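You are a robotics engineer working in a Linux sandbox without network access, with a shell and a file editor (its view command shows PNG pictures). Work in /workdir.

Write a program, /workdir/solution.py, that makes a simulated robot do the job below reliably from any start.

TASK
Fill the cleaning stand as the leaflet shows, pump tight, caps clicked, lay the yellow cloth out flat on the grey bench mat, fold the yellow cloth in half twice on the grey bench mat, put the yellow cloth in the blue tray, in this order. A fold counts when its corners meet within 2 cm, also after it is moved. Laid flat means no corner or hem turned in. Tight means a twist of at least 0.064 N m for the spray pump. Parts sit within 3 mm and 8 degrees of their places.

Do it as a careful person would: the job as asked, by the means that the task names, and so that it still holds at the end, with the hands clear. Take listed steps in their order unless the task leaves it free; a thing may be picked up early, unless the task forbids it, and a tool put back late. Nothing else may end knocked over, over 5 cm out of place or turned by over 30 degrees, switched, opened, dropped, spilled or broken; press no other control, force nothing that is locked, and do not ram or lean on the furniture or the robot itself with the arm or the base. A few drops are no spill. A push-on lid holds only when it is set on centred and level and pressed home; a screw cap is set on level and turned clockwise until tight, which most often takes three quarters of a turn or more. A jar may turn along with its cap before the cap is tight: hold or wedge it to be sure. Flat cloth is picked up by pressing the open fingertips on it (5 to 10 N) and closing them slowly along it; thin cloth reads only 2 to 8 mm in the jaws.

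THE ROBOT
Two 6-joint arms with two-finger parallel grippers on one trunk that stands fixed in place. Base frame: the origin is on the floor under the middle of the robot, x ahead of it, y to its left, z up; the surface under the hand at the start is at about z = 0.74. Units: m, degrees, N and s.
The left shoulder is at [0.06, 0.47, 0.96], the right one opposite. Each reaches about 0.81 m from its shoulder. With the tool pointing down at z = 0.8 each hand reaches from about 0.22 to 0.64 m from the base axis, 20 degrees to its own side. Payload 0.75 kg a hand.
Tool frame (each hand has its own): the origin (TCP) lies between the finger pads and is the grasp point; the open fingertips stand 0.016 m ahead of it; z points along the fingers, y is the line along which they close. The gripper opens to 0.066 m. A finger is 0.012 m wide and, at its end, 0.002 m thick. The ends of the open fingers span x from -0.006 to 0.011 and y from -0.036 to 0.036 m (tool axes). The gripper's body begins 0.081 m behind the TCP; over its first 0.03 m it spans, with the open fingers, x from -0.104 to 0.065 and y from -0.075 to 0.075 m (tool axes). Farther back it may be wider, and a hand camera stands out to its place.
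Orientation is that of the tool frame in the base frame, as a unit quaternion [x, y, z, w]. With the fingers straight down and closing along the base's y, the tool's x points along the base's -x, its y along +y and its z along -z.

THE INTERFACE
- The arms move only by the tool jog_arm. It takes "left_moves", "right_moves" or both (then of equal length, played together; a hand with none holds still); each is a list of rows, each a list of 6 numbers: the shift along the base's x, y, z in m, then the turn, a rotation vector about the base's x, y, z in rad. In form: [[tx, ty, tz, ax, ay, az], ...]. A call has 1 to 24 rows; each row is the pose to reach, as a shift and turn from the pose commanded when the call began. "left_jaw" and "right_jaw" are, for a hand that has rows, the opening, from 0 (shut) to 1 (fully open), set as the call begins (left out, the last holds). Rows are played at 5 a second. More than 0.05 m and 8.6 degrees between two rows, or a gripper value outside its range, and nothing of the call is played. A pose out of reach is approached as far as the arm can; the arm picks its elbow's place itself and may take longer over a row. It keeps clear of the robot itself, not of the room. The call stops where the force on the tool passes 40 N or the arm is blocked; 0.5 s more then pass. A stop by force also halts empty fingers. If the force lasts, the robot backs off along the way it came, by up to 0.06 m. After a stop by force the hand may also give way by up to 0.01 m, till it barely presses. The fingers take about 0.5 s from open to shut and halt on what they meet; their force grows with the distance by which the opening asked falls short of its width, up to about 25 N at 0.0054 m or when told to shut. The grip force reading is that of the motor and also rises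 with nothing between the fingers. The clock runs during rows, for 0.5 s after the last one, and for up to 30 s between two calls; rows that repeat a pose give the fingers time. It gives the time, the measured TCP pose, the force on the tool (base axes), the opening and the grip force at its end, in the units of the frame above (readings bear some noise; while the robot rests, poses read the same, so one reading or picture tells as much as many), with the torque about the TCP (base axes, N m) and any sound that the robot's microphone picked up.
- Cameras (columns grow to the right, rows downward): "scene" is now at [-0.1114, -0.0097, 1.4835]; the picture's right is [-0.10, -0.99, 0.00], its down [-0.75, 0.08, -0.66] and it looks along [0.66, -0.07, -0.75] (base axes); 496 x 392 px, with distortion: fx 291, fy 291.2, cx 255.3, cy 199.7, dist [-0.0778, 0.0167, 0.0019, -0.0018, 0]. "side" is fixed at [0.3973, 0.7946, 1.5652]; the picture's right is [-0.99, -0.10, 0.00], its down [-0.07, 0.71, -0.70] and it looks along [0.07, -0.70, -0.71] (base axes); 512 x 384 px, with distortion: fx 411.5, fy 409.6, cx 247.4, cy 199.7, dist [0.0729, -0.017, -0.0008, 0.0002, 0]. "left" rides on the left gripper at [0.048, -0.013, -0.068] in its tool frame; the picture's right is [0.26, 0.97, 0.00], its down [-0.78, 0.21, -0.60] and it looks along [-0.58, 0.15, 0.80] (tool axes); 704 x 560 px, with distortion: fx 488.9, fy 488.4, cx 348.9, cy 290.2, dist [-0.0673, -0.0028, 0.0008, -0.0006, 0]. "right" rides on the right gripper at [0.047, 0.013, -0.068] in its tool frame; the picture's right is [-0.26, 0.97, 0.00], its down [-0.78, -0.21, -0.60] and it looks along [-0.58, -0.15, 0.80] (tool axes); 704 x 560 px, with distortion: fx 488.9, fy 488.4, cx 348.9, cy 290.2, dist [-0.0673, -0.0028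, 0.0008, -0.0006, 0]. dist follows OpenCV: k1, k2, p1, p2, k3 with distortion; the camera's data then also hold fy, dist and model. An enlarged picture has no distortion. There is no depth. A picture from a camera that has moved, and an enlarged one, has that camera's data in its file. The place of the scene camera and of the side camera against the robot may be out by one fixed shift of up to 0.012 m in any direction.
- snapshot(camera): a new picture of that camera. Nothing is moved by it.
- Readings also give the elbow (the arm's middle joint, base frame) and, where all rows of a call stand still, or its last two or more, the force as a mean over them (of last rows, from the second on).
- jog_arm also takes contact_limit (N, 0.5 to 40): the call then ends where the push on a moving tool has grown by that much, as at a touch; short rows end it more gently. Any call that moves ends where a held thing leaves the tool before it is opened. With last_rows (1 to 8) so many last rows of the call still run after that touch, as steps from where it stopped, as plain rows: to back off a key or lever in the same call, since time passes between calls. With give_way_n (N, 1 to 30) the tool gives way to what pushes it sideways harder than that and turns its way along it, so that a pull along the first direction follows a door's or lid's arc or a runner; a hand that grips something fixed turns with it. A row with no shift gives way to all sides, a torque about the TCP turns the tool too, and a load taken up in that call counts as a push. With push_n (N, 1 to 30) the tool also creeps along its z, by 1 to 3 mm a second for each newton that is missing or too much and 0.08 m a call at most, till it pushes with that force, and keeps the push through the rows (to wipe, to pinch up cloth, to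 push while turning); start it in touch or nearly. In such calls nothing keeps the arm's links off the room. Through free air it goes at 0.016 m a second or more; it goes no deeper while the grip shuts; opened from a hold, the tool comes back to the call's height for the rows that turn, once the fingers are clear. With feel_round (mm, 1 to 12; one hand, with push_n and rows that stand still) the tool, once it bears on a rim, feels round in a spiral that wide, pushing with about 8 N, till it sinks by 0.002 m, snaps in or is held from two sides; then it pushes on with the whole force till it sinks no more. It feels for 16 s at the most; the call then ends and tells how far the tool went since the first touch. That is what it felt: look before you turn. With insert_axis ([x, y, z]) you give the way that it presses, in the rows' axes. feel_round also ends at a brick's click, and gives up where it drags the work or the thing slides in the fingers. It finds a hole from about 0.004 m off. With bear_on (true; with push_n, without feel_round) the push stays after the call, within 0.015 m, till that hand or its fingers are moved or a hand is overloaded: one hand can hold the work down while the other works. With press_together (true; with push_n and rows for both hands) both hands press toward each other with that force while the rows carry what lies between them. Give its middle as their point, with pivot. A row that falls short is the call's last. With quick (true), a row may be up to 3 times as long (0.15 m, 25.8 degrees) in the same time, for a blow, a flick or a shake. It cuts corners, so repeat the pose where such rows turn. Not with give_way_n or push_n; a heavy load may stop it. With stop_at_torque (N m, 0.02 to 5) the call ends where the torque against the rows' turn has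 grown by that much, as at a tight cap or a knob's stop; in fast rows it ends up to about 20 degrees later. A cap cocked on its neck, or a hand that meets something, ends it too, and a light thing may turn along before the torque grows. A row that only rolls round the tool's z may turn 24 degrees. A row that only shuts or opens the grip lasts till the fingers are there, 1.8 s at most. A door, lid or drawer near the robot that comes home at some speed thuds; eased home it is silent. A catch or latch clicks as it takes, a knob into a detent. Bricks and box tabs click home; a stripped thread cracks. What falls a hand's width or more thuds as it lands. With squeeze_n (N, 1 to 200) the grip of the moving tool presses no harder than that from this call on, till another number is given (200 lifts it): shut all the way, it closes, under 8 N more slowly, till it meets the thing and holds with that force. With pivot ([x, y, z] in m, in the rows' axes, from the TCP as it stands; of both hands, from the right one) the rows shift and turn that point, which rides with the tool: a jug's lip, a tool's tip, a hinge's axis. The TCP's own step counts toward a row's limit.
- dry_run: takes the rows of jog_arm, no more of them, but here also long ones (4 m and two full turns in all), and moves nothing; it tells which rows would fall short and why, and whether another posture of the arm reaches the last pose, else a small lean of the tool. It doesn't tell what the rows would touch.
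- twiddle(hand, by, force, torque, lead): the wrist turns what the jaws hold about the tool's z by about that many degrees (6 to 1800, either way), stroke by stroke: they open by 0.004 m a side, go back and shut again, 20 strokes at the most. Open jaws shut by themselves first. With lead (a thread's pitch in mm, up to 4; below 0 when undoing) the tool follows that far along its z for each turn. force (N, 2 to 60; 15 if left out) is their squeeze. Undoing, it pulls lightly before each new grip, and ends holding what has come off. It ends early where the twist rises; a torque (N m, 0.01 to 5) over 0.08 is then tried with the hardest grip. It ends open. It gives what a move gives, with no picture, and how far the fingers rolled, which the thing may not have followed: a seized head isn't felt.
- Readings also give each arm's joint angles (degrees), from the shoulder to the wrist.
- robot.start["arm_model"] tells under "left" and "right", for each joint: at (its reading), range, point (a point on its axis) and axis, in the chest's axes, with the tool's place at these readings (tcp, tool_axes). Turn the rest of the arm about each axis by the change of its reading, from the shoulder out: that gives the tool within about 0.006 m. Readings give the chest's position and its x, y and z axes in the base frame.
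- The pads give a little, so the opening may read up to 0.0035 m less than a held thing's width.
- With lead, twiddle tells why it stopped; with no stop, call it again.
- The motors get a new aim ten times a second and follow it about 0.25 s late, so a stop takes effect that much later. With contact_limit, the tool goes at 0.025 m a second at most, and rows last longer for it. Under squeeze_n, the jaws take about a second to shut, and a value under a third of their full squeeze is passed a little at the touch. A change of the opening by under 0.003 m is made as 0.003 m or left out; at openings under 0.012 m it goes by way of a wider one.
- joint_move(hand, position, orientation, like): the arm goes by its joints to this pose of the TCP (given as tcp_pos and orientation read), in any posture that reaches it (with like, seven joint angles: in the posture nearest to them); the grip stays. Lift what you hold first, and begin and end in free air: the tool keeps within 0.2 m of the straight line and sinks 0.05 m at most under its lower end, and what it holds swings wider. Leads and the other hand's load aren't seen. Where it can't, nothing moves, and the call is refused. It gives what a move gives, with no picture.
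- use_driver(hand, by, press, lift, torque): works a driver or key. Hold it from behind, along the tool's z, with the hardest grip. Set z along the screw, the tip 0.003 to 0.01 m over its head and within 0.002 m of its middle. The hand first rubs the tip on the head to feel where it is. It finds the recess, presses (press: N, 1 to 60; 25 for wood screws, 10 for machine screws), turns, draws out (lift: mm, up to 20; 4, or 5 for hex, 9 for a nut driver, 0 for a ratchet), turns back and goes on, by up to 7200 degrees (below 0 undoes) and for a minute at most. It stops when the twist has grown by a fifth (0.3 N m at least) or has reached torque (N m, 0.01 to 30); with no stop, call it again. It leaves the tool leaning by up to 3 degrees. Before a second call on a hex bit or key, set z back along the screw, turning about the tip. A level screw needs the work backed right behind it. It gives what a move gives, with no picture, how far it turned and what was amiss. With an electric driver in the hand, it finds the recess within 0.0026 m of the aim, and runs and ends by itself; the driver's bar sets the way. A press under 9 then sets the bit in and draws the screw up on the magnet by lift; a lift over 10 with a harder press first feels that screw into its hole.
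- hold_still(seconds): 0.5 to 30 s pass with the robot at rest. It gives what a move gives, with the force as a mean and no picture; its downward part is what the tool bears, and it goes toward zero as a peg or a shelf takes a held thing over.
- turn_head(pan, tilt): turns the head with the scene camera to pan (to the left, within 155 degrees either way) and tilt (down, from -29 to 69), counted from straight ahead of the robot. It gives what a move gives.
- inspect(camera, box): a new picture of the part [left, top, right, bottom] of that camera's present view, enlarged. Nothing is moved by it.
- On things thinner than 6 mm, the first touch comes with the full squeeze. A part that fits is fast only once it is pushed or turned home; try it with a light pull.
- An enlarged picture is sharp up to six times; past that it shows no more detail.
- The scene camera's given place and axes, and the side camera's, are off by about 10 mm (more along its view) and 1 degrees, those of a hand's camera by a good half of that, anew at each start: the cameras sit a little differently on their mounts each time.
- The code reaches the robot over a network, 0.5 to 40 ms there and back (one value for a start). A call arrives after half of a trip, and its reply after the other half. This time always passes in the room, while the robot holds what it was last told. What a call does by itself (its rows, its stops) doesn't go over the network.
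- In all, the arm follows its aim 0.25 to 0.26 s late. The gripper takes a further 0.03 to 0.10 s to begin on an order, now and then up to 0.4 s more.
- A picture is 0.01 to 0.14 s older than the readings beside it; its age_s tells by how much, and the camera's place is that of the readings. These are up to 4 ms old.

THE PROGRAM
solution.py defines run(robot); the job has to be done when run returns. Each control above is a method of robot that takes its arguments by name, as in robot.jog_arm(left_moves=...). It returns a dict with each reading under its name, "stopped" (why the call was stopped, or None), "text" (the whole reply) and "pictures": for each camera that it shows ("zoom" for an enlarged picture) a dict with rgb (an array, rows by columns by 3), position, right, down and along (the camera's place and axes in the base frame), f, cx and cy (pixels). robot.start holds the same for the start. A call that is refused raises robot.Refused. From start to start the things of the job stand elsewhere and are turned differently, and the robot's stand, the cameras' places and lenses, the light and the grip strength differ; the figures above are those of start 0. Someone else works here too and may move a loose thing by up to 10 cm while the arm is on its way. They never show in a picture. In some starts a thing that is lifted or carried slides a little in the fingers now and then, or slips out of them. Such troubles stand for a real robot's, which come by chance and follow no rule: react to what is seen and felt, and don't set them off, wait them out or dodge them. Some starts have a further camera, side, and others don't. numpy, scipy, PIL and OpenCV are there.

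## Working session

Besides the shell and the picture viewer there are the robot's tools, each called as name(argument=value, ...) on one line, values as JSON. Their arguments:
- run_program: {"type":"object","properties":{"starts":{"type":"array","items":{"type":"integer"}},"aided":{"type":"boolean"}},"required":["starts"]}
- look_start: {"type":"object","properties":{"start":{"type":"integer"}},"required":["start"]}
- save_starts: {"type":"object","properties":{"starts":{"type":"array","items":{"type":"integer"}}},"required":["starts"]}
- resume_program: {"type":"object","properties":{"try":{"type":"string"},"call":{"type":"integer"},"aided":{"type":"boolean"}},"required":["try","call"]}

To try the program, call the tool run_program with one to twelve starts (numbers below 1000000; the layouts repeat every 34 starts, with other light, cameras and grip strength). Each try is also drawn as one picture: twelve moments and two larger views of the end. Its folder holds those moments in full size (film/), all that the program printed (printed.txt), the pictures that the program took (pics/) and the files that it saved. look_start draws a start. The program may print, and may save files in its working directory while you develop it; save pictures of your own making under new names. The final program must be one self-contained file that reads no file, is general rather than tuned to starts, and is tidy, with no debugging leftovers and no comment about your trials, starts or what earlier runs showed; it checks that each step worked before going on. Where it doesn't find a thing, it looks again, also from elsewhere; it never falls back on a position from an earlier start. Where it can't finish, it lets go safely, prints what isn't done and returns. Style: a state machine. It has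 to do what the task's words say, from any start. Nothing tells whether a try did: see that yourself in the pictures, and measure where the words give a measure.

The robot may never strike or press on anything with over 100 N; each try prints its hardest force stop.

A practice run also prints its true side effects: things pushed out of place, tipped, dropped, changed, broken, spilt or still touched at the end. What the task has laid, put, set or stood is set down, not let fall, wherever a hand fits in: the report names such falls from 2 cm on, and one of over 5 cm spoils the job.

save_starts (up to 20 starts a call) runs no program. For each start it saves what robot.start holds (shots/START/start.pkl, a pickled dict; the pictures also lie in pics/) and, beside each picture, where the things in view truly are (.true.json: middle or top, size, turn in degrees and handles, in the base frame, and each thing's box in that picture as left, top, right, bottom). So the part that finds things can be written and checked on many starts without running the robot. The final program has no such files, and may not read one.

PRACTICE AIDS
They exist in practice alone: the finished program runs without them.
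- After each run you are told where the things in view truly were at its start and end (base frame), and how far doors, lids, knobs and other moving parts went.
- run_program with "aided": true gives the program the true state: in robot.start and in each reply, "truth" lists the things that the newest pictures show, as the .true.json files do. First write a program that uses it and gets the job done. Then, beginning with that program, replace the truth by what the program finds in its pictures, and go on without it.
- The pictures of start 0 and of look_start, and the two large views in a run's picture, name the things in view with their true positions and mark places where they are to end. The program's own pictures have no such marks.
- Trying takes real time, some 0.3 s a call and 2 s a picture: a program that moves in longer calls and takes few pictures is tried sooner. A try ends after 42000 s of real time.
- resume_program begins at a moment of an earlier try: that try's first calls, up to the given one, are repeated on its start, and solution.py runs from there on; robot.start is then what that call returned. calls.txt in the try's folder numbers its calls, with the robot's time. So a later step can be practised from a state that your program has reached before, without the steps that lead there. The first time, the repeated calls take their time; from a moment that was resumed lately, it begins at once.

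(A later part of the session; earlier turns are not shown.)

View /workdir/out/m.png

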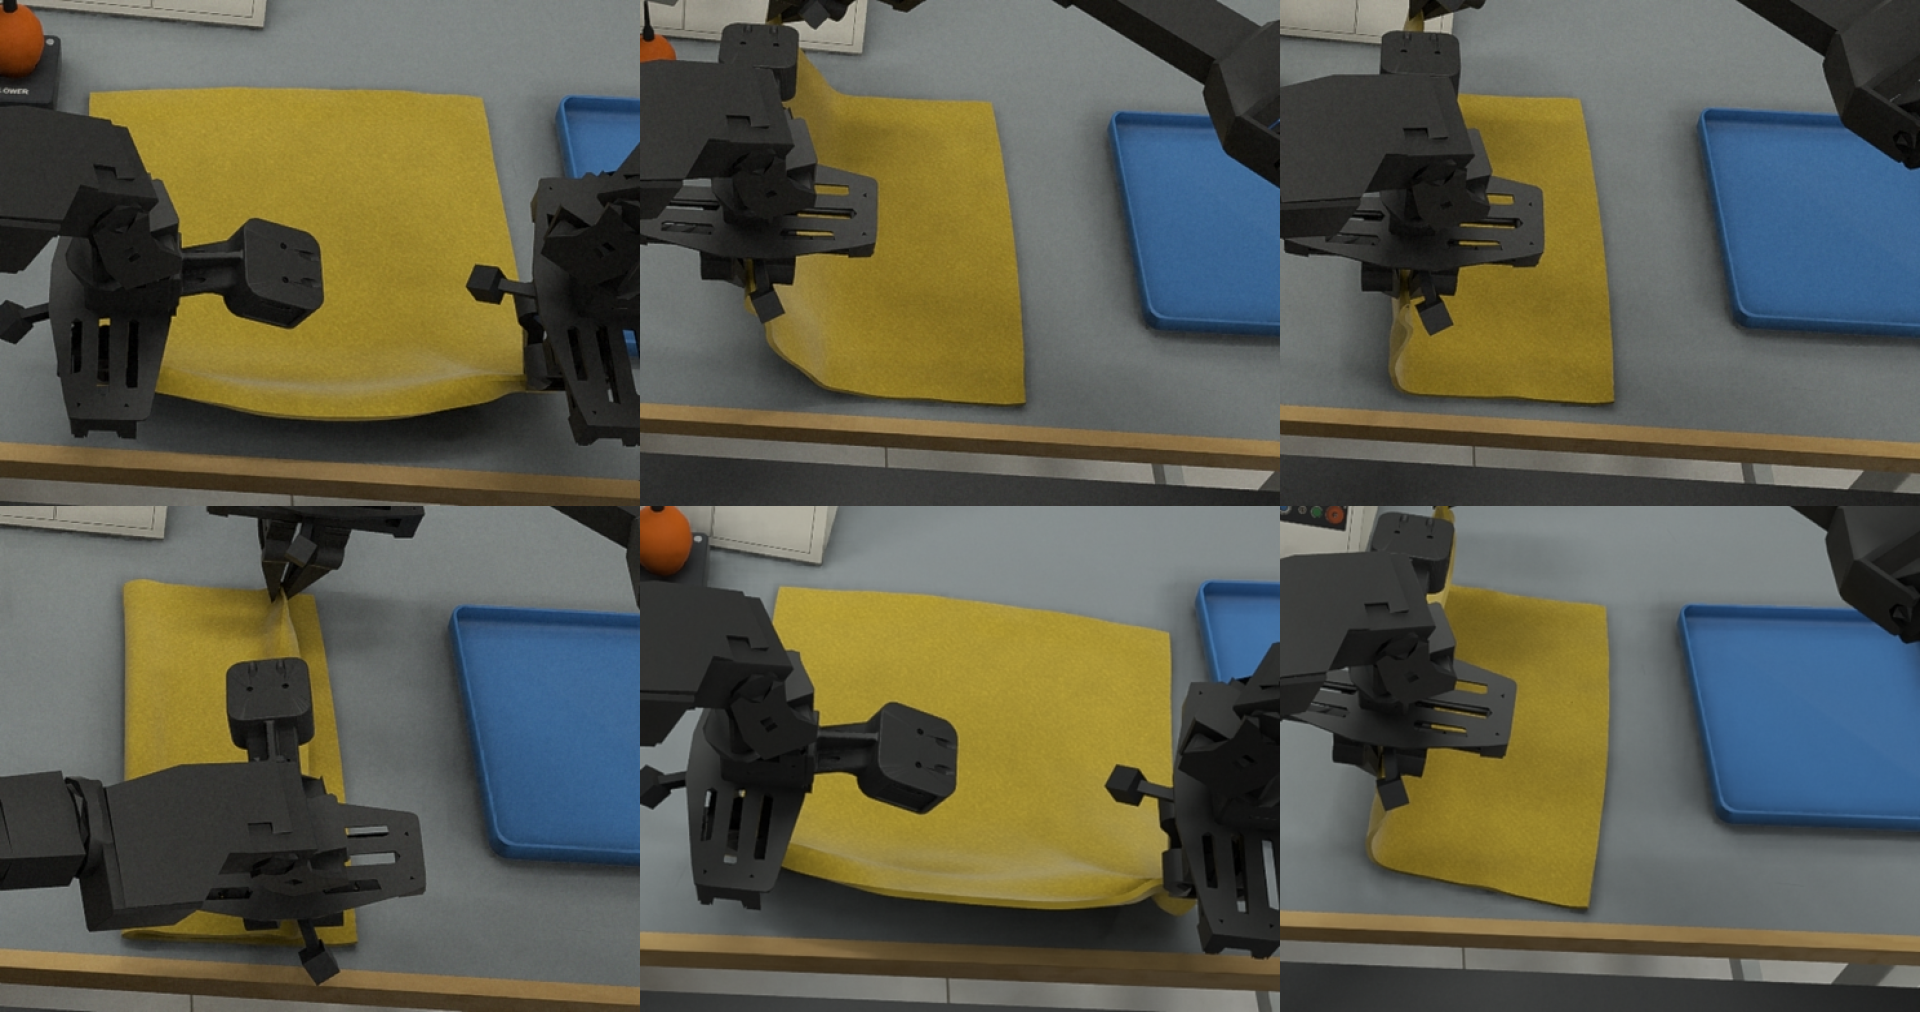

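```bash
cd /workdir; python3 dev/mont.py out/m.png 3 600 runs/015_start56/img/0404.png runs/015_start56/img/0406.png runs/015_start56/img/0407.png runs/015_start48/img/0391.png runs/015_start48/img/0393.png runs/015_start48/img/0394.png runs/015_start56/img/0434.png runs/015_start56/img/0437.png runs/015_start56/img/0463.png
```

```text
(no output)
```

View /workdir/out/m.png

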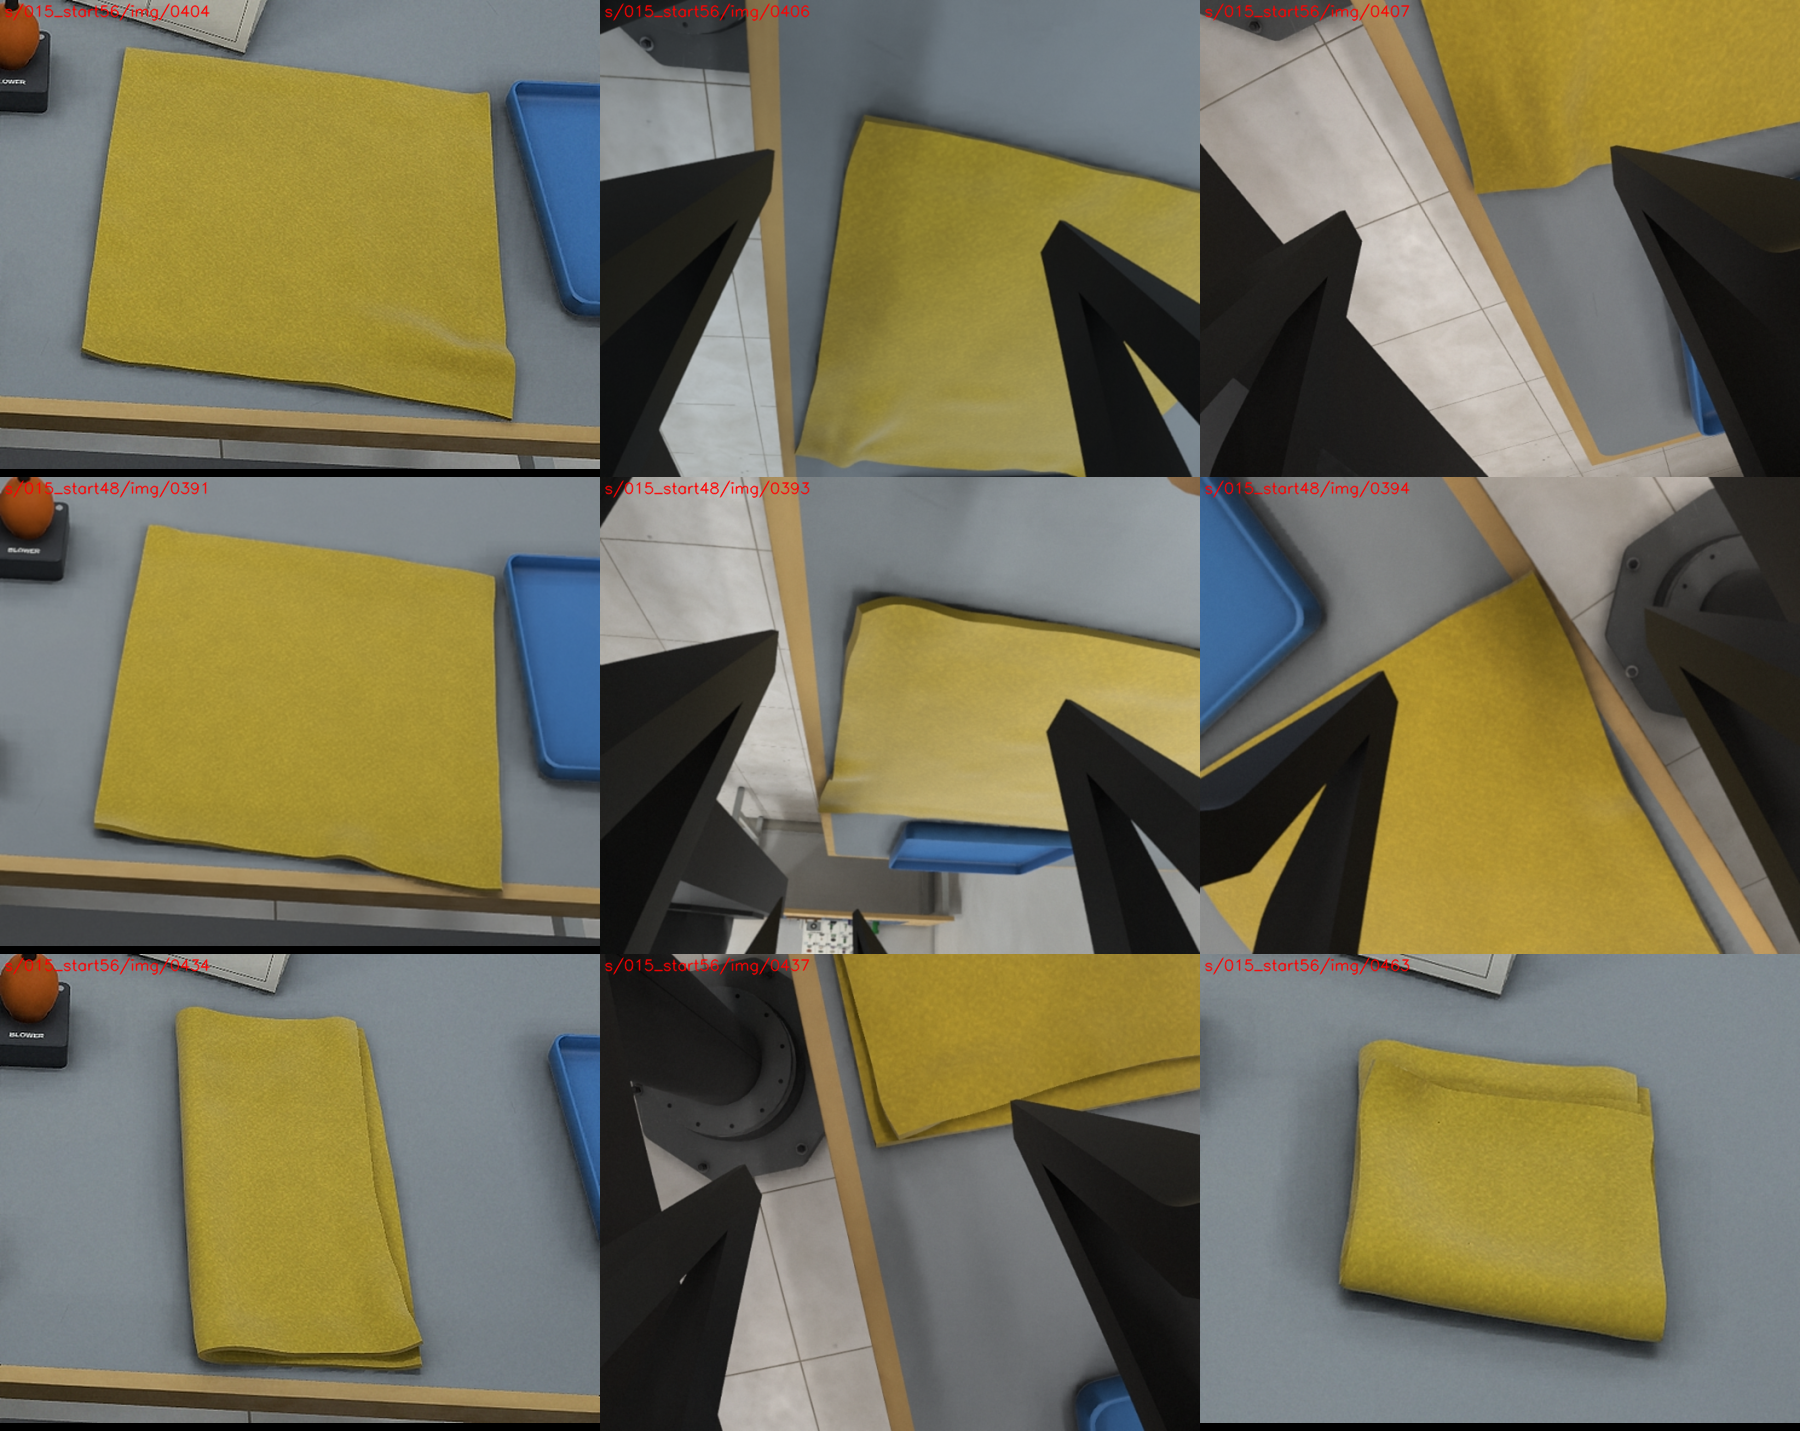

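```bash
cd /workdir; cat dev/dv.py; cat dev/e_common.py; cat parts/p40_arm.py
```

```text
"""offline helpers: views from a run's log"""
import build,pickle,cv2,numpy as np
from harness import read_log
from mont import mont
sol=build.load(); globals().update({k:v for k,v in sol.__dict__.items() if not k.startswith('__')})
class Run:
    def __init__(s,name,cal=None):
        s.dir='/workdir/runs/'+name; s.L=read_log(s.dir); s.cal=Calibration(); s.cal.values=pickle.load(open(cal or s.dir+'/cal.pkl','rb'))
        s.q=[]; q={}; s.T=[]; T={}; s.w=[]; w={}
        for n,e in s.L:
            for h in HANDS:
                if h+'_tcp_pos' in e: q[h]=read_joints(h,e); w[h]=e[h+'_grip_width']
            for t in e.get('truth',[]): T[t['name']]=t
            s.q.append(dict(q)); s.T.append(dict(T)); s.w.append(dict(w))
    def tool(s,n,h): return forward(h,s.q[n][h]+s.cal.offsets(h))
    def view(s,n):
        e=s.L[n][1]; cam=e['args']['camera']; p=dict(list(e['pics'].values())[0]); p['rgb']=np.ascontiguousarray(cv2.imread(s.dir+'/img/%04d.png'%n)[...,::-1])
        bs=given_pose(p) if cam=='scene' else s.q[n][cam]; return View(p,cam,bs,s.cal.camera_pose(cam,bs))
    def shots(s): return [n for n,(name,e) in enumerate(s.L) if name in('snapshot','inspect')]
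def draw(im,v,pts,col=(0,0,255),closed=False,k=1):
    cv2.polylines(im,[np.rint(((v.project(np.asarray(pts))+0.5)*k-0.5)*16).astype(np.int32)],closed,col,1,cv2.LINE_AA,4)
def bgr(v,k=1,g=1):
    im=np.ascontiguousarray((255*(v.rgb[...,::-1]/255)**g).astype(np.uint8)); return im if k==1 else cv2.resize(im,None,fx=k,fy=k,interpolation=cv2.INTER_CUBIC)
def masked(R,n):
    v=R.view(n); P=[]
    for h in HANDS:
        p=arm_pieces(h,R.q[n][h]+R.cal.offsets(h),R.w[n][h]); P+=p[:6] if h==v.camera else p
    hide_pieces(v,P); return v
def dots(im,v,th,col=(0,0,255),k=1,others=()):
    for p in (v.project(th.edges(v,others)[0])+0.5)*k-0.5: cv2.circle(im,tuple(np.rint(p*16).astype(int)),10,col,-1,cv2.LINE_AA,4)

def shape_of(n): return PARTS[n].shape if n in PARTS else FIXTURES[n][0] if n in FIXTURES else POST if n=='post' else LEAFLET
def restored(f):
    b=Bench(None); d=pickle.load(open(f,'rb')); b.things={n:Thing(shape_of(n),Pose(*v)) for n,v in d['things'].items()}; b.mounted=d['mounted']; b.mat=d['mat']; b.heap=d['heap']; return b
import os
S=int(os.getcwd().split('start')[-1])
def rep(c,h,tag='',goal=None):
    a=c.arms[h]; m=(goal or a.pose).offset_to(a.pose)
    note(tag,'p',a.pose.p*1e3,'err',m[:3]*1e3,m[3:]/DEG,'lag',(a.aim-a.q)/DEG,'F',TAP.last.get(h+'_contact_force'),'T',TAP.last.get(h+'_wrist_torque'),'w',a.width)
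def begin(robot):
    c=Cell(robot); b=Bench(c)
    for h in HANDS: c.anchor(h,PARKED[h])
    b.survey(); v=c.calibration.values
    note('cal',v[:6]/DEG,v[6:9]/MM,v[12:18]/DEG,v[18:21]/MM,v[24:27]/MM,v[27:]/DEG)
    pickle.dump(v,open('cal.pkl','wb')); save(b)
    for n,t in b.things.items():
        if n in robot.truth and n in PARTS: note('found',n,(t.point(t.shape.height/2)-robot.truth[n]['centre'])*1e3)
    note('missing',set(PARTS)-set(b.things))
    return c,b
def save(b):
    os.makedirs('state',exist_ok=True)
    pickle.dump(dict(things={n:(t.pose.p,t.pose.R) for n,t in b.things.items()},mounted=b.mounted,mat=b.mat,heap=b.heap,cal=b.cell.calibration.values),open('state/%04d.pkl'%TAP.n,'wb'))
def shape_of(n): return PARTS[n].shape if n in PARTS else FIXTURES[n][0] if n in FIXTURES else POST if n=='post' else LEAFLET
def restore(b,f):
    d=pickle.load(open(f,'rb')); b.things={n:Thing(shape_of(n),Pose(*v)) for n,v in d['things'].items()}; b.mounted=d['mounted']; b.mat=d['mat']; b.heap=d['heap']
    if b.cell: b.cell.calibration.values[:]=d['cal']
def tru(n):
    t=TAP.truth.get(n); return t and (t['centre'],t['tilt'],t['yaw'],t['foot_top_z'])
# ---------------------------------------------------------------- moving the arms

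ROW_SHIFT, ROW_TURN, MOST_ROWS = 0.048, 8.3 * DEG, 24
COMPLIANCE = np.array([0.25, 0.14, 0.13, 0.8, 0.8, 5.0]) * DEG  # of each joint, per N m


def straight(hand, start, end, step):
    """Poses on the straight way, turning the way round that the wrist can go."""
    move = start.offset_to(end)
    if length(move[3:]) > 1.5:
        halfway = forward(hand, (inverse(hand, start) + inverse(hand, end)) / 2).R
        move[3:] = min(move[3:], move[3:] - 2 * np.pi * unit(move[3:]),
                       key=lambda way: length(rotvec_of(turn(way / 2) @ start.R @ halfway.T)))
    return [Pose(start.p + move[:3] * s, turn(move[3:] * s) @ start.R) for s in eased(move, step)]


def by_joints(hand, start, end, step):
    """Poses on the way on which all joints turn evenly."""
    first, last = inverse(hand, start), inverse(hand, end)
    move = np.r_[start.offset_to(end)[:3], (last - first)[3:] * 1.2]
    return [forward(hand, first + (last - first) * s) for s in eased(move, step)]


def eased(move, step):
    """The shares of a move that its rows reach; a fast move ends on a short row."""
    rows = max(length(move[:3]) / step, length(move[3:]) / (7.5 * DEG))
    count = max(1, int(np.ceil(rows)))
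    shares = np.arange(1, count + 1) / count
    return np.r_[shares[:-1], 1 - 0.2 / count, 1] if rows > 0.5 and step > 0.015 else shares


def fits_rows(hand, aims):
    """Whether each step between these joint aims is short enough for a row."""
    poses = [forward(hand, aim) for aim in aims]
    steps = np.array([start.offset_to(end) for start, end in zip(poses, poses[1:])])
    return length(steps[:, :3]).max() < ROW_SHIFT and length(steps[:, 3:]).max() < ROW_TURN


class Arm:
    """One arm: where it truly is, and how far its soft, rubbing joints have to be led."""

    def __init__(self, hand, calibration, reply):
        self.hand = hand
        self.calibration = calibration
        self.read(reply)
        self.aim = self.q.copy()
        self.lean = np.zeros(6)
        self.anchored = False

    def read(self, reply):
        self.q = read_joints(self.hand, reply)
        self.width = reply[self.hand + "_grip_width"]
        self.force = np.array(reply[self.hand + "_contact_force"])
        self.torque = np.array(reply[self.hand + "_wrist_torque"])

    @property
    def pose(self):
        return forward(self.hand, self.q + self.calibration.offsets(self.hand))

    def give(self, q):
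        """How far each joint sags under its aim, and the half width of its friction band."""
        _, wrist, tool, axes = chain(self.hand, q)
        lever = (length((wrist - SHOULDER[self.hand])[:2]) + length((tool.p - SHOULDER[self.hand])[:2])) / 2
        hanging = -np.cross(axes[3:5], tool.p - wrist)[:, 2]
        sag = np.array([0, 3.0 * lever - 0.15, 0.4, 1.7 * hanging[0], 1.7 * hanging[1] - 0.05, 0])
        band = np.array([0.2, 0.45 + 1.6 * lever, 0.5, 0.35, 0.3, 0.3])
        return sag * DEG, band * DEG

    def aims_along(self, poses):
        """Joint aims that lead the true tool through the poses."""
        aims, place = [], self.q.copy()
        for pose in poses:
            q = inverse(self.hand, pose) - self.calibration.offsets(self.hand)
            sag, band = self.give(q)
            moves = np.abs(q - place) > 0.25 * DEG
            self.lean = np.where(moves, np.sign(q - place), self.lean * [0.5, 1, 0.8, 0.5, 0.5, 0.5])
            place = np.where(moves, q, place)
            aims.append(q - sag + self.lean * band)
        return aims

    def pushing(self, force):
        """The change of the joints' aims that makes a blocked tool push with that force."""
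        return COMPLIANCE * (force @ jacobian(self.hand, self.q)[:3])


class Cell:
    """The robot with both arms and its cameras."""

    def __init__(self, robot):
        self.robot = robot
        self.calibration = Calibration()
        self.arms = {hand: Arm(hand, self.calibration, robot.start) for hand in HANDS}
        self.lens = dict(robot.start["pictures"])
        self.heard = ""

    def call(self, control, **arguments):
        try:
            reply = getattr(self.robot, control)(**arguments)
        except self.robot.Refused as refusal:
            raise Trouble(f"{control} was refused: {refusal}") from refusal
        for arm in self.arms.values():
            if arm.hand + "_tcp_pos" in reply:
                arm.read(reply)
        self.heard += reply["text"]
        return reply

    def anchor(self, hand, pose):
        """Go there by the joints, through free air; afterwards the commanded pose is known."""
        arm = self.arms[hand]
        aim = arm.aims_along([pose])[-1]
        commanded = forward(hand, aim)
        self.call("joint_move", hand=hand, position=commanded.p.tolist(), like=readings_of(hand, aim).tolist(),
                  orientation=Rotation.from_matrix(commanded.R).as_quat().tolist())
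        arm.aim, arm.anchored = aim, True

    def play(self, aims, jaws=None, **options):
        """Send joint aims, a list for each hand, as rows; returns why the robot stopped, if it did."""
        rows = {hand: [self.arms[hand].aim] for hand in aims}
        for k in range(max(len(own) for own in aims.values())):
            for parts in itertools.count(1):
                legs = {hand: np.linspace(rows[hand][-1], own[min(k, len(own) - 1)], parts + 1) for hand, own in aims.items()}
                if all(fits_rows(hand, leg) for hand, leg in legs.items()):
                    break
            for hand, leg in legs.items():
                rows[hand] += list(leg[1:])
        pending = {hand: own[1:] for hand, own in rows.items()}
        stopped = None
        while any(pending.values()) and not stopped:
            arguments = dict(options)
            for hand in aims:
                arm, batch = self.arms[hand], pending[hand][:MOST_ROWS]
                start = forward(hand, arm.aim)
                arguments[hand + "_moves"] = [start.offset_to(forward(hand, aim)).tolist() for aim in batch]
                if jaws and hand in jaws:
                    arguments[hand + "_jaw"] = float(np.clip(jaws[hand] / JAW_SPAN, 0, 1))
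                arm.aim, pending[hand] = batch[-1], pending[hand][MOST_ROWS:]
            reply = self.call("jog_arm", **arguments)
            stopped = reply["stopped"] or ("a pose was out of reach" if "out of reach" in reply["text"] else None)
        if stopped:
            for hand in aims:
                self.lose_anchor(hand)
        return stopped

    def lose_anchor(self, hand):
        """The robot has changed the arm's aim by itself, to about the one that keeps the arm where it is."""
        arm = self.arms[hand]
        arm.aim, arm.anchored = arm.q - arm.give(arm.q)[0], False

    def follow(self, paths, jaws=None, **options):
        """Lead the hands through lists of true poses."""
        stopped = self.play({hand: self.arms[hand].aims_along(path) for hand, path in paths.items()}, jaws, **options)
        if stopped:
            raise Trouble("the move was stopped: " + stopped)

    def move(self, hand, pose, step=0.04, jaw=None, **options):
        self.move_both({hand: pose}, step, None if jaw is None else {hand: jaw}, **options)

    def move_both(self, poses, step=0.04, jaws=None, **options):
        self.follow({hand: straight(hand, self.arms[hand].pose, pose, step) for hand, pose in poses.items()}, jaws, **options)

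    def grip(self, jaws, rows=1, **options):
        """Stand still while the fingers go to these openings."""
        self.play({hand: [self.arms[hand].aim] * rows for hand in jaws}, jaws, **options)

    def view(self, camera, around=None, margin=0.0):
        """A new picture, or the part of it around some points, enlarged, with a margin in metres."""
        if around is None:
            picture = self.lens[camera] = self.call("snapshot", camera=camera)["pictures"][camera]
        else:
            whole, points = self.placed(camera, self.lens[camera]), np.reshape(around, (-1, 3))
            pixels = whole.project(points)
            half = np.ptp(pixels, axis=0) / 2 + margin / whole.pixel_size(points.mean(0))
            half = whole.size * np.clip((half / whole.size).max(), 1 / 12, 0.5)
            middle = np.clip((pixels.min(0) + pixels.max(0)) / 2, half, whole.size - half)
            box = np.rint(np.r_[middle - half, middle + half]).astype(int).tolist()
            picture = self.call("inspect", camera=camera, box=box)["pictures"]["zoom"]
        view = self.placed(camera, picture)
        view.postures = {hand: (arm.q, arm.width) for hand, arm in self.arms.items()}
        self.hide_arms(view)
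        return view

    def placed(self, camera, picture):
        basis = given_pose(picture) if camera == "scene" else self.arms[camera].q
        return View(picture, camera, basis, self.calibration.camera_pose(camera, basis))

    def hide_arms(self, view):
        pieces = []
        for hand, (q, width) in view.postures.items():
            pieces += arm_pieces(hand, q + self.calibration.offsets(hand), width)[:6 if hand == view.camera else None]
        hide_pieces(view, pieces)


def looking_at(hand, place, yaw, target):
    """The tool pose at this place whose camera has the target between and above the fingers."""
    pose = Pose(place, tool_down(yaw))
    for _ in range(3):
        camera = pose * CAMERA_MOUNT[hand]
        pose.R = turn_between(camera.R @ unit([0, -0.08, 1]), unit(target - camera.p)) @ pose.R
    return pose
```

```bash
cd /workdir/dev; cat > t_land.py <<'EOF'
"""landing geometry of folds: t_land.py RUN"""
import sys,re,glob
from dv import *
def events(d):
    L=open(d+'/notes.txt').read().replace('\n ',' ').split('\n'); out=[]; cur=None
    for l in L:
        m=re.match(r'\[(\d+) ',l)
        if not m: continue
        n=int(m.group(1))
        if ' FOLD ' in l: cur=dict(layers=int(l.split('FOLD')[1].split()[0]),start=n,ends=[])
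        elif cur is not None:
            if 'TRUE taken' in l: cur['taken']=n
            if ' pinched' in l: cur['pinched']=n
            if 'TRUE ends' in l: cur['ends'].append(l)
            if 'TRUE folded' in l: cur['folded']=n
            if 'TRUE judge' in l:
                if 'folded' in cur: cur['judge']=n; out.append(cur)
                cur=None
    return out
def C(R,n): return np.array(R.T[n]['yellow cloth']['own_corners'])
np.set_printoptions(precision=0,suppress=True,linewidth=200)
if __name__=='__main__':
  for d in sorted(glob.glob(f'/workdir/runs/{sys.argv[1]}_start*')):
    ev=events(d)
    if not ev: continue
    R=Run(d.split('/')[-1])
    for e in ev:
        if len(sys.argv)>2 and e['layers']!=int(sys.argv[2]): continue
        c0,ct,cf,cj=[C(R,e[k]) for k in('start','taken','folded','judge')]
        tips={h:R.tool(e['folded'],h)*TIP for h in HANDS}; tt={h:R.tool(e['taken'],h)*TIP for h in HANDS}; tp={h:R.tool(e['pinched'],h)*TIP for h in HANDS}
        if e['layers']==1:
            held=[int(length((c0-tp[h].p)[:,:2]).argmin()) for h in HANDS]; rest=[i for i in range(4) if i not in held]
            ly=[rest[int(length(c0[rest]-c0[i]).argmin())] for i in held]
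            along=unit(at_height(cf[ly[1]]-cf[ly[0]],0)); way=np.cross(along,UP); F=np.array([along,way,UP])
            a0=unit(at_height(c0[held[1]]-c0[held[0]],0)); F0=np.array([a0,np.cross(UP,a0),UP])
            print(d[-8:],'skew %.0f'%(bearing(along)/DEG),'hem',round(length(c0[held[0]]-c0[held[1]])*1e3),round(length(c0[ly[0]]-c0[ly[1]])*1e3))
            for h,i,j in zip(HANDS,held,ly):
                z=F@tips[h].R[:,2]; z0=F0@tp[h].R[:,2]
                print('  ',h[0],'pinch tip-c',F0@(tp[h].p-c0[i])*1e3,'lean0 %.0f'%(np.arctan2(z0[0],-z0[2])/DEG),'taken c-tip',F0@(ct[i]-tt[h].p)*1e3,'| lean %.0f %.0f'%(np.arctan2(z[0],-z[2])/DEG,np.arctan2(z[1],-z[2])/DEG),'tip-ly',F@(tips[h].p-cf[j])*1e3,'c-ly',F@(cf[i]-cf[j])*1e3,'after',F@(cj[i]-cj[j])*1e3,'ly moved',(F@(cj[j]-cf[j]))[:2]*1e3)
        else:
            o=np.argsort(length((c0-tp['right'].p)[:,:2])); O,I=sorted(o[:2],key=lambda i:c0[i,2]); B,T=sorted(o[2:],key=lambda i:c0[i,2])
            way=unit(at_height(c0[B]+c0[T]-c0[O]-c0[I],0)); F=np.array([way,np.cross(way,UP),UP])
            f=lambda v:(F@v)[:2]*1e3
            D=length((cj[:,None]-cj[None])[...,:2])
            print(d[-8:],'I-O0',f(c0[I]-c0[O]),'T-B0',f(c0[T]-c0[B]),'pinch tip-I',f(tp['right'].p-c0[I]),'tip-B',F@(tips['right'].p-cf[B])*1e3,'after(-B): T',f(cj[T]-cj[B]),'I',f(cj[I]-cj[B]),'O',f(cj[O]-cj[B]),'B moved',f(cj[B]-cf[B]),'max',round(D.max()*1e3))
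EOF
python3 t_land.py 015 1; python3 t_land.py 015 2
```

```text
_start34 skew 3 hem 293 297
   l pinch tip-c [13. 22.  1.] lean0 0 taken c-tip [-12.  -6.   2.] | lean 13 22 tip-ly [ 24. -42.  12.] c-ly [  6. -38.  10.] after [ 1. -1.  6.] ly moved [-2. -2.]
   r pinch tip-c [-20.  23.  -0.] lean0 -0 taken c-tip [18. -9.  2.] | lean 9 -11 tip-ly [ -9. -37.  10.] c-ly [ -2. -30.  14.] after [ 0. -4.  6.] ly moved [-1.  3.]
_start37 skew 1 hem 295 296
   l pinch tip-c [15. 12. -2.] lean0 -0 taken c-tip [-14.   1.   3.] | lean 18 15 tip-ly [ 15. -37.   7.] c-ly [  6. -36.   6.] after [-5. -3.  5.] ly moved [-2.  1.]
   r pinch tip-c [-18.  12.  -2.] lean0 -0 taken c-tip [16.  1.  3.] | lean -2 -6 tip-ly [-20. -34.  12.] c-ly [ -2. -30.  16.] after [-6.  3.  4.] ly moved [-1. -0.]
_start39 skew -5 hem 293 291
   l pinch tip-c [16. 14.  1.] lean0 0 taken c-tip [-14.   2.   2.] | lean 18 11 tip-ly [ 14. -39.  13.] c-ly [  5. -38.   9.] after [1. 2. 6.] ly moved [-1. -3.]
   r pinch tip-c [-14.  14.  -0.] lean0 -0 taken c-tip [12.  2.  1.] | lean -6 -5 tip-ly [-15. -32.   9.] c-ly [  2. -31.   7.] after [ 3. -5.  7.] ly moved [-1.  4.]
_start44 skew -1 hem 294 297
   l pinch tip-c [22. 17. -3.] lean0 1 taken c-tip [-17.  -3.  14.] | lean 24 27 tip-ly [ 21. -42.   3.] c-ly [  0. -49.  15.] after [  2. -10.   3.] ly moved [1. 1.]
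   r pinch tip-c [-13.  15. -10.] lean0 -0 taken c-tip [ 6. -1. 26.] | lean -8 -2 tip-ly [-13. -42.  19.] c-ly [ -4. -41.  41.] after [ -6. -14.  10.] ly moved [0. 0.]
_start48 skew 3 hem 287 297
   l pinch tip-c [26. 17. -2.] lean0 26 taken c-tip [-18.  -1.  22.] | lean 18 16 tip-ly [ 19. -44.  16.] c-ly [  8. -53.  38.] after [-4. -9. 13.] ly moved [1. 4.]
   r pinch tip-c [-11.  15.  -5.] lean0 20 taken c-tip [-1. -1. 22.] | lean -5 -5 tip-ly [-11. -26.  13.] c-ly [ -3. -27.  34.] after [-7. -0.  8.] ly moved [ 0. -1.]
_start56 skew -1 hem 291 295
   l pinch tip-c [16. 20. -5.] lean0 -0 taken c-tip [ 2. -5. 28.] | lean 26 31 tip-ly [ 24. -33.   8.] c-ly [ 13. -48.  33.] after [11. -1. 12.] ly moved [-1.  6.]
   r pinch tip-c [-19.  20.   1.] lean0 -0 taken c-tip [16. -6.  2.] | lean -9 -11 tip-ly [-11. -37.  10.] c-ly [ -1. -32.   9.] after [ 2. -8.  6.] ly moved [0. 0.]
_start59 skew -11 hem 294 296
   l pinch tip-c [16. 12. -3.] lean0 10 taken c-tip [-7.  3. 24.] | lean 24 32 tip-ly [ 10. -35.  10.] c-ly [  4. -48.  31.] after [ 3. -3. 13.] ly moved [-1. -3.]
   r pinch tip-c [-15.  12.  -4.] lean0 4 taken c-tip [ 5.  3. 33.] | lean -12 0 tip-ly [-22. -36.  12.] c-ly [ -4. -36.  43.] after [-4. -0.  6.] ly moved [ 1. -0.]
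_start65 skew -9 hem 289 296
   l pinch tip-c [17. 15. -0.] lean0 0 taken c-tip [-14.  -0.   3.] | lean 18 10 tip-ly [ 14. -34.   8.] c-ly [  3. -33.   7.] after [-11. -12.   3.] ly moved [-3.  5.]
   r pinch tip-c [-12.  15.  -6.] lean0 -0 taken c-tip [ 9. -0. 18.] | lean -9 -2 tip-ly [-17. -33.  11.] c-ly [ -5. -34.  29.] after [-12.   3.   8.] ly moved [-3.  6.]
_start34 I-O0 [ 1. -1.] T-B0 [ 0. -4.] pinch tip-I [ 23. -19.] tip-B [-31. -22.  20.] after(-B): T [ 1. -3.] I [ 7. -3.] O [-12.   1.] B moved [3. 1.] max 19
_start37 I-O0 [-5. -3.] T-B0 [-6.  3.] pinch tip-I [ 11. -17.] tip-B [-47. -24.  19.] after(-B): T [-7.  3.] I [-1. -2.] O [-30.  -0.] B moved [-2.  2.] max 30
_start39 I-O0 [1. 2.] T-B0 [ 3. -5.] pinch tip-I [ 13. -18.] tip-B [-38. -19.  19.] after(-B): T [-1. -2.] I [ 1. -6.] O [-18.  -4.] B moved [0. 4.] max 20
_start44 I-O0 [  2. -10.] T-B0 [ -6. -14.] pinch tip-I [ 9. -8.] tip-B [-33. -31.  22.] after(-B): T [ -0. -14.] I [  8. -21.] O [ -6. -12.] B moved [4. 2.] max 22
_start48 I-O0 [-4. -9.] T-B0 [-7. -0.] pinch tip-I [16. -7.] tip-B [-36. -25.  21.] after(-B): T [-9. -1.] I [ 13. -18.] O [-11. -10.] B moved [-3.  2.] max 28
_start56 I-O0 [11. -1.] T-B0 [ 2. -8.] pinch tip-I [  9. -18.] tip-B [-48. -29.  23.] after(-B): T [ 5. -8.] I [-21. -10.] O [-34.  -9.] B moved [3. 4.] max 39
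_start65 I-O0 [-11. -11.] T-B0 [-12.   3.] pinch tip-I [ 14. -18.] tip-B [-42. -23.  20.] after(-B): T [-13.   2.] I [-4.  1.] O [-33.   9.] B moved [-1.  2.] max 34
```

```bash
cd /workdir; python3 dev/mont.py out/m.png 3 600 runs/015_start59/img/0655.png runs/015_start59/img/0683.png runs/015_start44/img/$(ls runs/015_start44/img | tail -2 | head -1); python3 dev/t_cl.py 015 44 | grep -v SHAPE | cut -c1-130 | grep -v "STATE spread" | head -50
```

```text
== 015_start44
[438 527s] TRUE judge open 0.24 top 0.798 [ 460 -155 743 509 -239 743 593 -323 751 371 -202 746] d01 12 23 30 02 13 [ 97 119 253 1
[455 549s] TRUE judge open 0.51 top 0.781 [ 462 -151 743 499 -241 743 460 -260 762 283 -39 758] d01 12 23 30 02 13 [ 97 47 283 212
[490 595s] TRUE judge open 0.77 top 0.776 [ 554 -111 743 465 -381 769 365 -313 748 297 -42 743] d01 12 23 30 02 13 [285 123 279 26
[522 640s] TRUE judge open 0.79 top 0.771 [ 544 -68 743 512 -364 743 368 -325 750 290 -55 748] d01 12 23 30 02 13 [298 149 281 254
[551 691s] TRUE judge open 0.76 top 0.758 [ 533 -71 743 486 -364 743 351 -328 750 346 -39 756] d01 12 23 30 02 13 [297 140 289 190
[578 736s] TRUE judge open 0.77 top 0.759 [ 273 -301 749 566 -315 743 551 -175 743 265 -105 744] d01 12 23 30 02 13 [293 141 294 1
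[604 780s] TRUE judge open 0.78 top 0.761 [ 285 -306 743 572 -312 743 543 -149 743 275 -109 746] d01 12 23 30 02 13 [287 166 271 1
[630 825s] TRUE judge open 0.79 top 0.769 [ 276 -306 743 570 -317 743 504 -102 743 280 -113 745] d01 12 23 30 02 13 [294 225 224 1
[656 874s] TRUE judge open 0.79 top 0.767 [ 285 -310 743 582 -307 743 511 -104 743 281 -110 745] d01 12 23 30 02 13 [297 215 230 2
[673 904s] TRUE judge open 0.47 top 0.779 [ 306 -44 768 402 -314 743 512 -103 744 272 -126 743] d01 12 23 30 02 13 [288 238 241 92
[709 952s] TRUE judge open 0.64 top 0.77 [ 433 -78 756 308 -329 767 541 -216 745 393 40 750] d01 12 23 30 02 13 [281 260 296 125 1
[742 999s] TRUE judge open 0.35 top 0.781 [ 512 -161 750 313 4 781 438 -242 768 487 -189 743] d01 12 23 30 02 13 [260 276 76 38 11
[777 1047s] TRUE judge open 0.48 top 0.769 [ 394 -232 743 511 -210 745 371 -165 743 352 -115 752] d01 12 23 30 02 13 [119 147 54 1
[794 1071s] TRUE judge open 0.54 top 0.779 [ 382 -214 743 565 -159 748 297 -63 743 332 -81 754] d01 12 23 30 02 13 [191 285 41 143
[811 1097s] TRUE judge open 0.36 top 0.796 [ 400 -221 743 302 -21 793 327 -70 743 354 -86 752] d01 12 23 30 02 13 [228 74 33 143 1
[844 1144s] TRUE judge open 0.4 top 0.789 [ 302 -9 752 516 -196 781 475 -317 743 345 -130 743] d01 12 23 30 02 13 [286 133 228 129
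[876 1196s] TRUE judge open 0.96 top 0.77 [ 289 -32 743 240 -322 742 484 -374 743 575 -113 744] d01 12 23 30 02 13 [294 249 276 29
[887 1217s] Trouble in spread: the move was stopped: stopped in row 3 (right hand): the held thing left the tool; the commanded po
[887 1217s] STATE recover dust blower
[900 1236s] TRUE judge open 0.98 top 0.761 [ 274 -34 743 214 -318 736 484 -374 743 560 -97 744] d01 12 23 30 02 13 [290 276 287 29
[931 1286s] TRUE judge open 1.0 top 0.753 [ 284 -38 750 578 -35 743 578 -332 748 286 -332 753] d01 12 23 30 02 13 [294 297 292 294
[931 1286s] STATE fold dust blower
[959 1336s] TRUE judge open 0.52 top 0.76 [ 274 -220 754 272 -230 751 566 -235 743 560 -221 753] d01 12 23 30 02 13 [ 11 294 18 28
[959 1336s] STATE fold dust blower
[988 1372s] TRUE judge open 0.27 top 0.785 [ 539 -222 760 525 -231 761 531 -243 743 531 -229 750] d01 12 23 30 02 13 [17 22 16 15 
[988 1372s] STATE stow dust blower
[1011 1402s] TRUE judge open 0.27 top 0.784 [ 525 -517 763 512 -534 765 524 -538 747 522 -526 756] d01 12 23 30 02 13 [21 22 15 12
[1011 1402s] The job is done.
```

View /workdir/out/m.png

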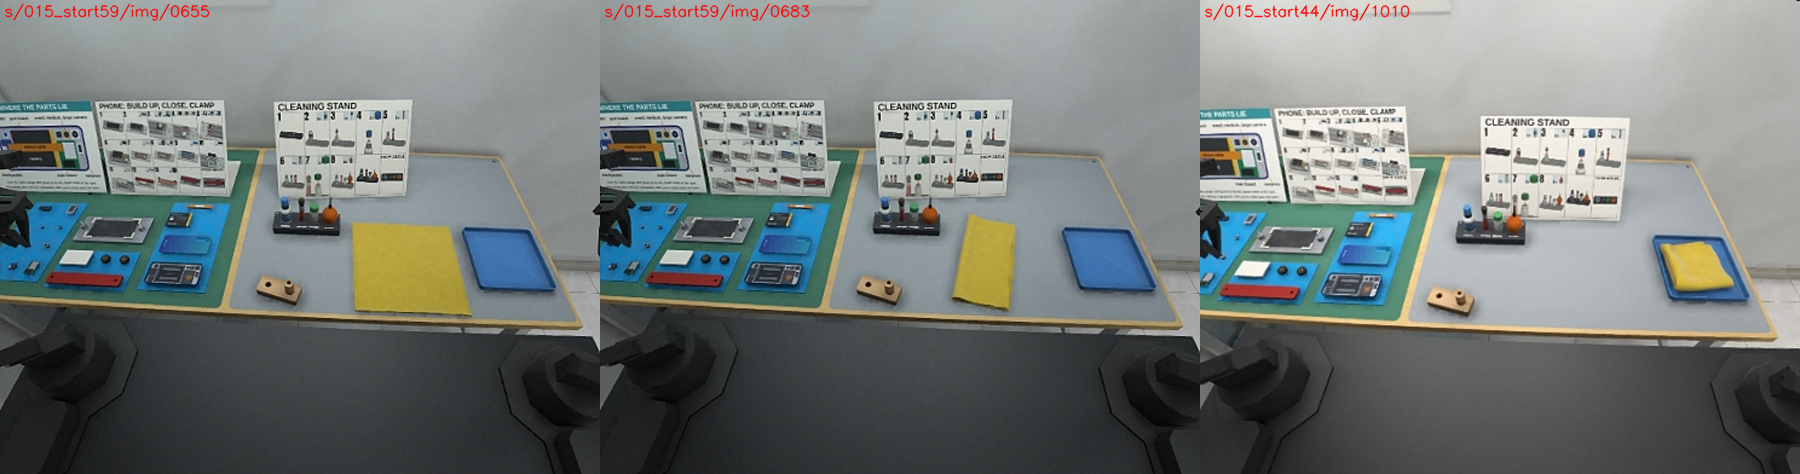

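```bash
cd /workdir; d=runs/015_start44; grep -n "lay from\|TRUE hang\|TRUE laid" $d/notes.txt | sed -n 1,21p | cut -c1-140; python3 dev/mont.py out/m.png 4 450 $d/img/0490.png $d/img/0522.png $d/img/0551.png $d/img/0578.png $d/img/0604.png $d/img/0630.png $d/img/0656.png $d/img/0876.png
```

```text
657:[480 576s]   TRUE hang open 0.13 top 1.078 [ 414 -121  826  463 -359  900  456 -304 1044  433  -23 1052] d01 12 23 30 02 13 [254 154 282
658:[480 576s]   lay from 0.36
665:[485 588s]   TRUE laid open 0.74 top 0.769 [ 554 -111  743  465 -381  769  352 -308  748  317  -24  754] d01 12 23 30 02 13 [285 136 286
712:[512 621s]   TRUE hang open 0.13 top 1.088 [ 407  -91  833  465 -352  883  459 -300 1020  431  -40 1049] d01 12 23 30 02 13 [272 147 263
713:[512 621s]   lay from 0.36
720:[517 632s]   TRUE laid open 0.76 top 0.783 [ 544  -68  743  513 -364  743  364 -320  748  314  -41  753] d01 12 23 30 02 13 [298 155 283
762:[541 667s]   TRUE hang open 0.12 top 1.09 [ 411  -84  839  445 -349  881  462 -316 1050  421  -38 1064] d01 12 23 30 02 13 [270 173 281 
763:[541 667s]   lay from 0.35
770:[546 679s]   TRUE laid open 0.7 top 0.786 [ 533  -71  743  485 -364  743  348 -320  749  308  -43  766] d01 12 23 30 02 13 [297 144 280 
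805:[568 718s]   TRUE hang open 0.11 top 1.096 [ 442 -306 1061  382 -317  804  413 -179  810  418 -103 1096] d01 12 23 30 02 13 [264 142 296
806:[568 718s]   lay from 0.31999999999999995
813:[573 729s]   TRUE laid open 0.68 top 0.786 [ 331 -306  757  566 -315  743  551 -175  743  304 -120  782] d01 12 23 30 02 13 [236 141 256
846:[594 762s]   TRUE hang open 0.1 top 1.08 [ 429 -304 1054  419 -316  808  386 -150  803  403  -87 1069] d01 12 23 30 02 13 [246 169 274 2
847:[594 762s]   lay from 0.31999999999999995
854:[599 773s]   TRUE laid open 0.73 top 0.78 [ 317 -304  747  572 -312  743  543 -149  743  293 -103  770] d01 12 23 30 02 13 [255 166 256 
887:[620 806s]   TRUE hang open 0.1 top 1.08 [ 429 -305 1057  433 -307  796  414 -133  794  405  -92 1069] d01 12 23 30 02 13 [261 175 278 2
888:[620 806s]   lay from 0.32999999999999996
895:[625 818s]   TRUE laid open 0.73 top 0.779 [ 318 -306  753  570 -317  743  504 -102  743  296 -106  770] d01 12 23 30 02 13 [252 225 210
928:[646 851s]   TRUE hang open 0.1 top 1.083 [ 429 -306 1056  431 -303  793  404 -133  800  406  -92 1070] d01 12 23 30 02 13 [263 172 273 
929:[646 851s]   lay from 0.31999999999999995
936:[651 862s]   TRUE laid open 0.74 top 0.778 [ 316 -307  752  583 -306  743  512 -103  743  300 -104  764] d01 12 23 30 02 13 [267 215 213
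```

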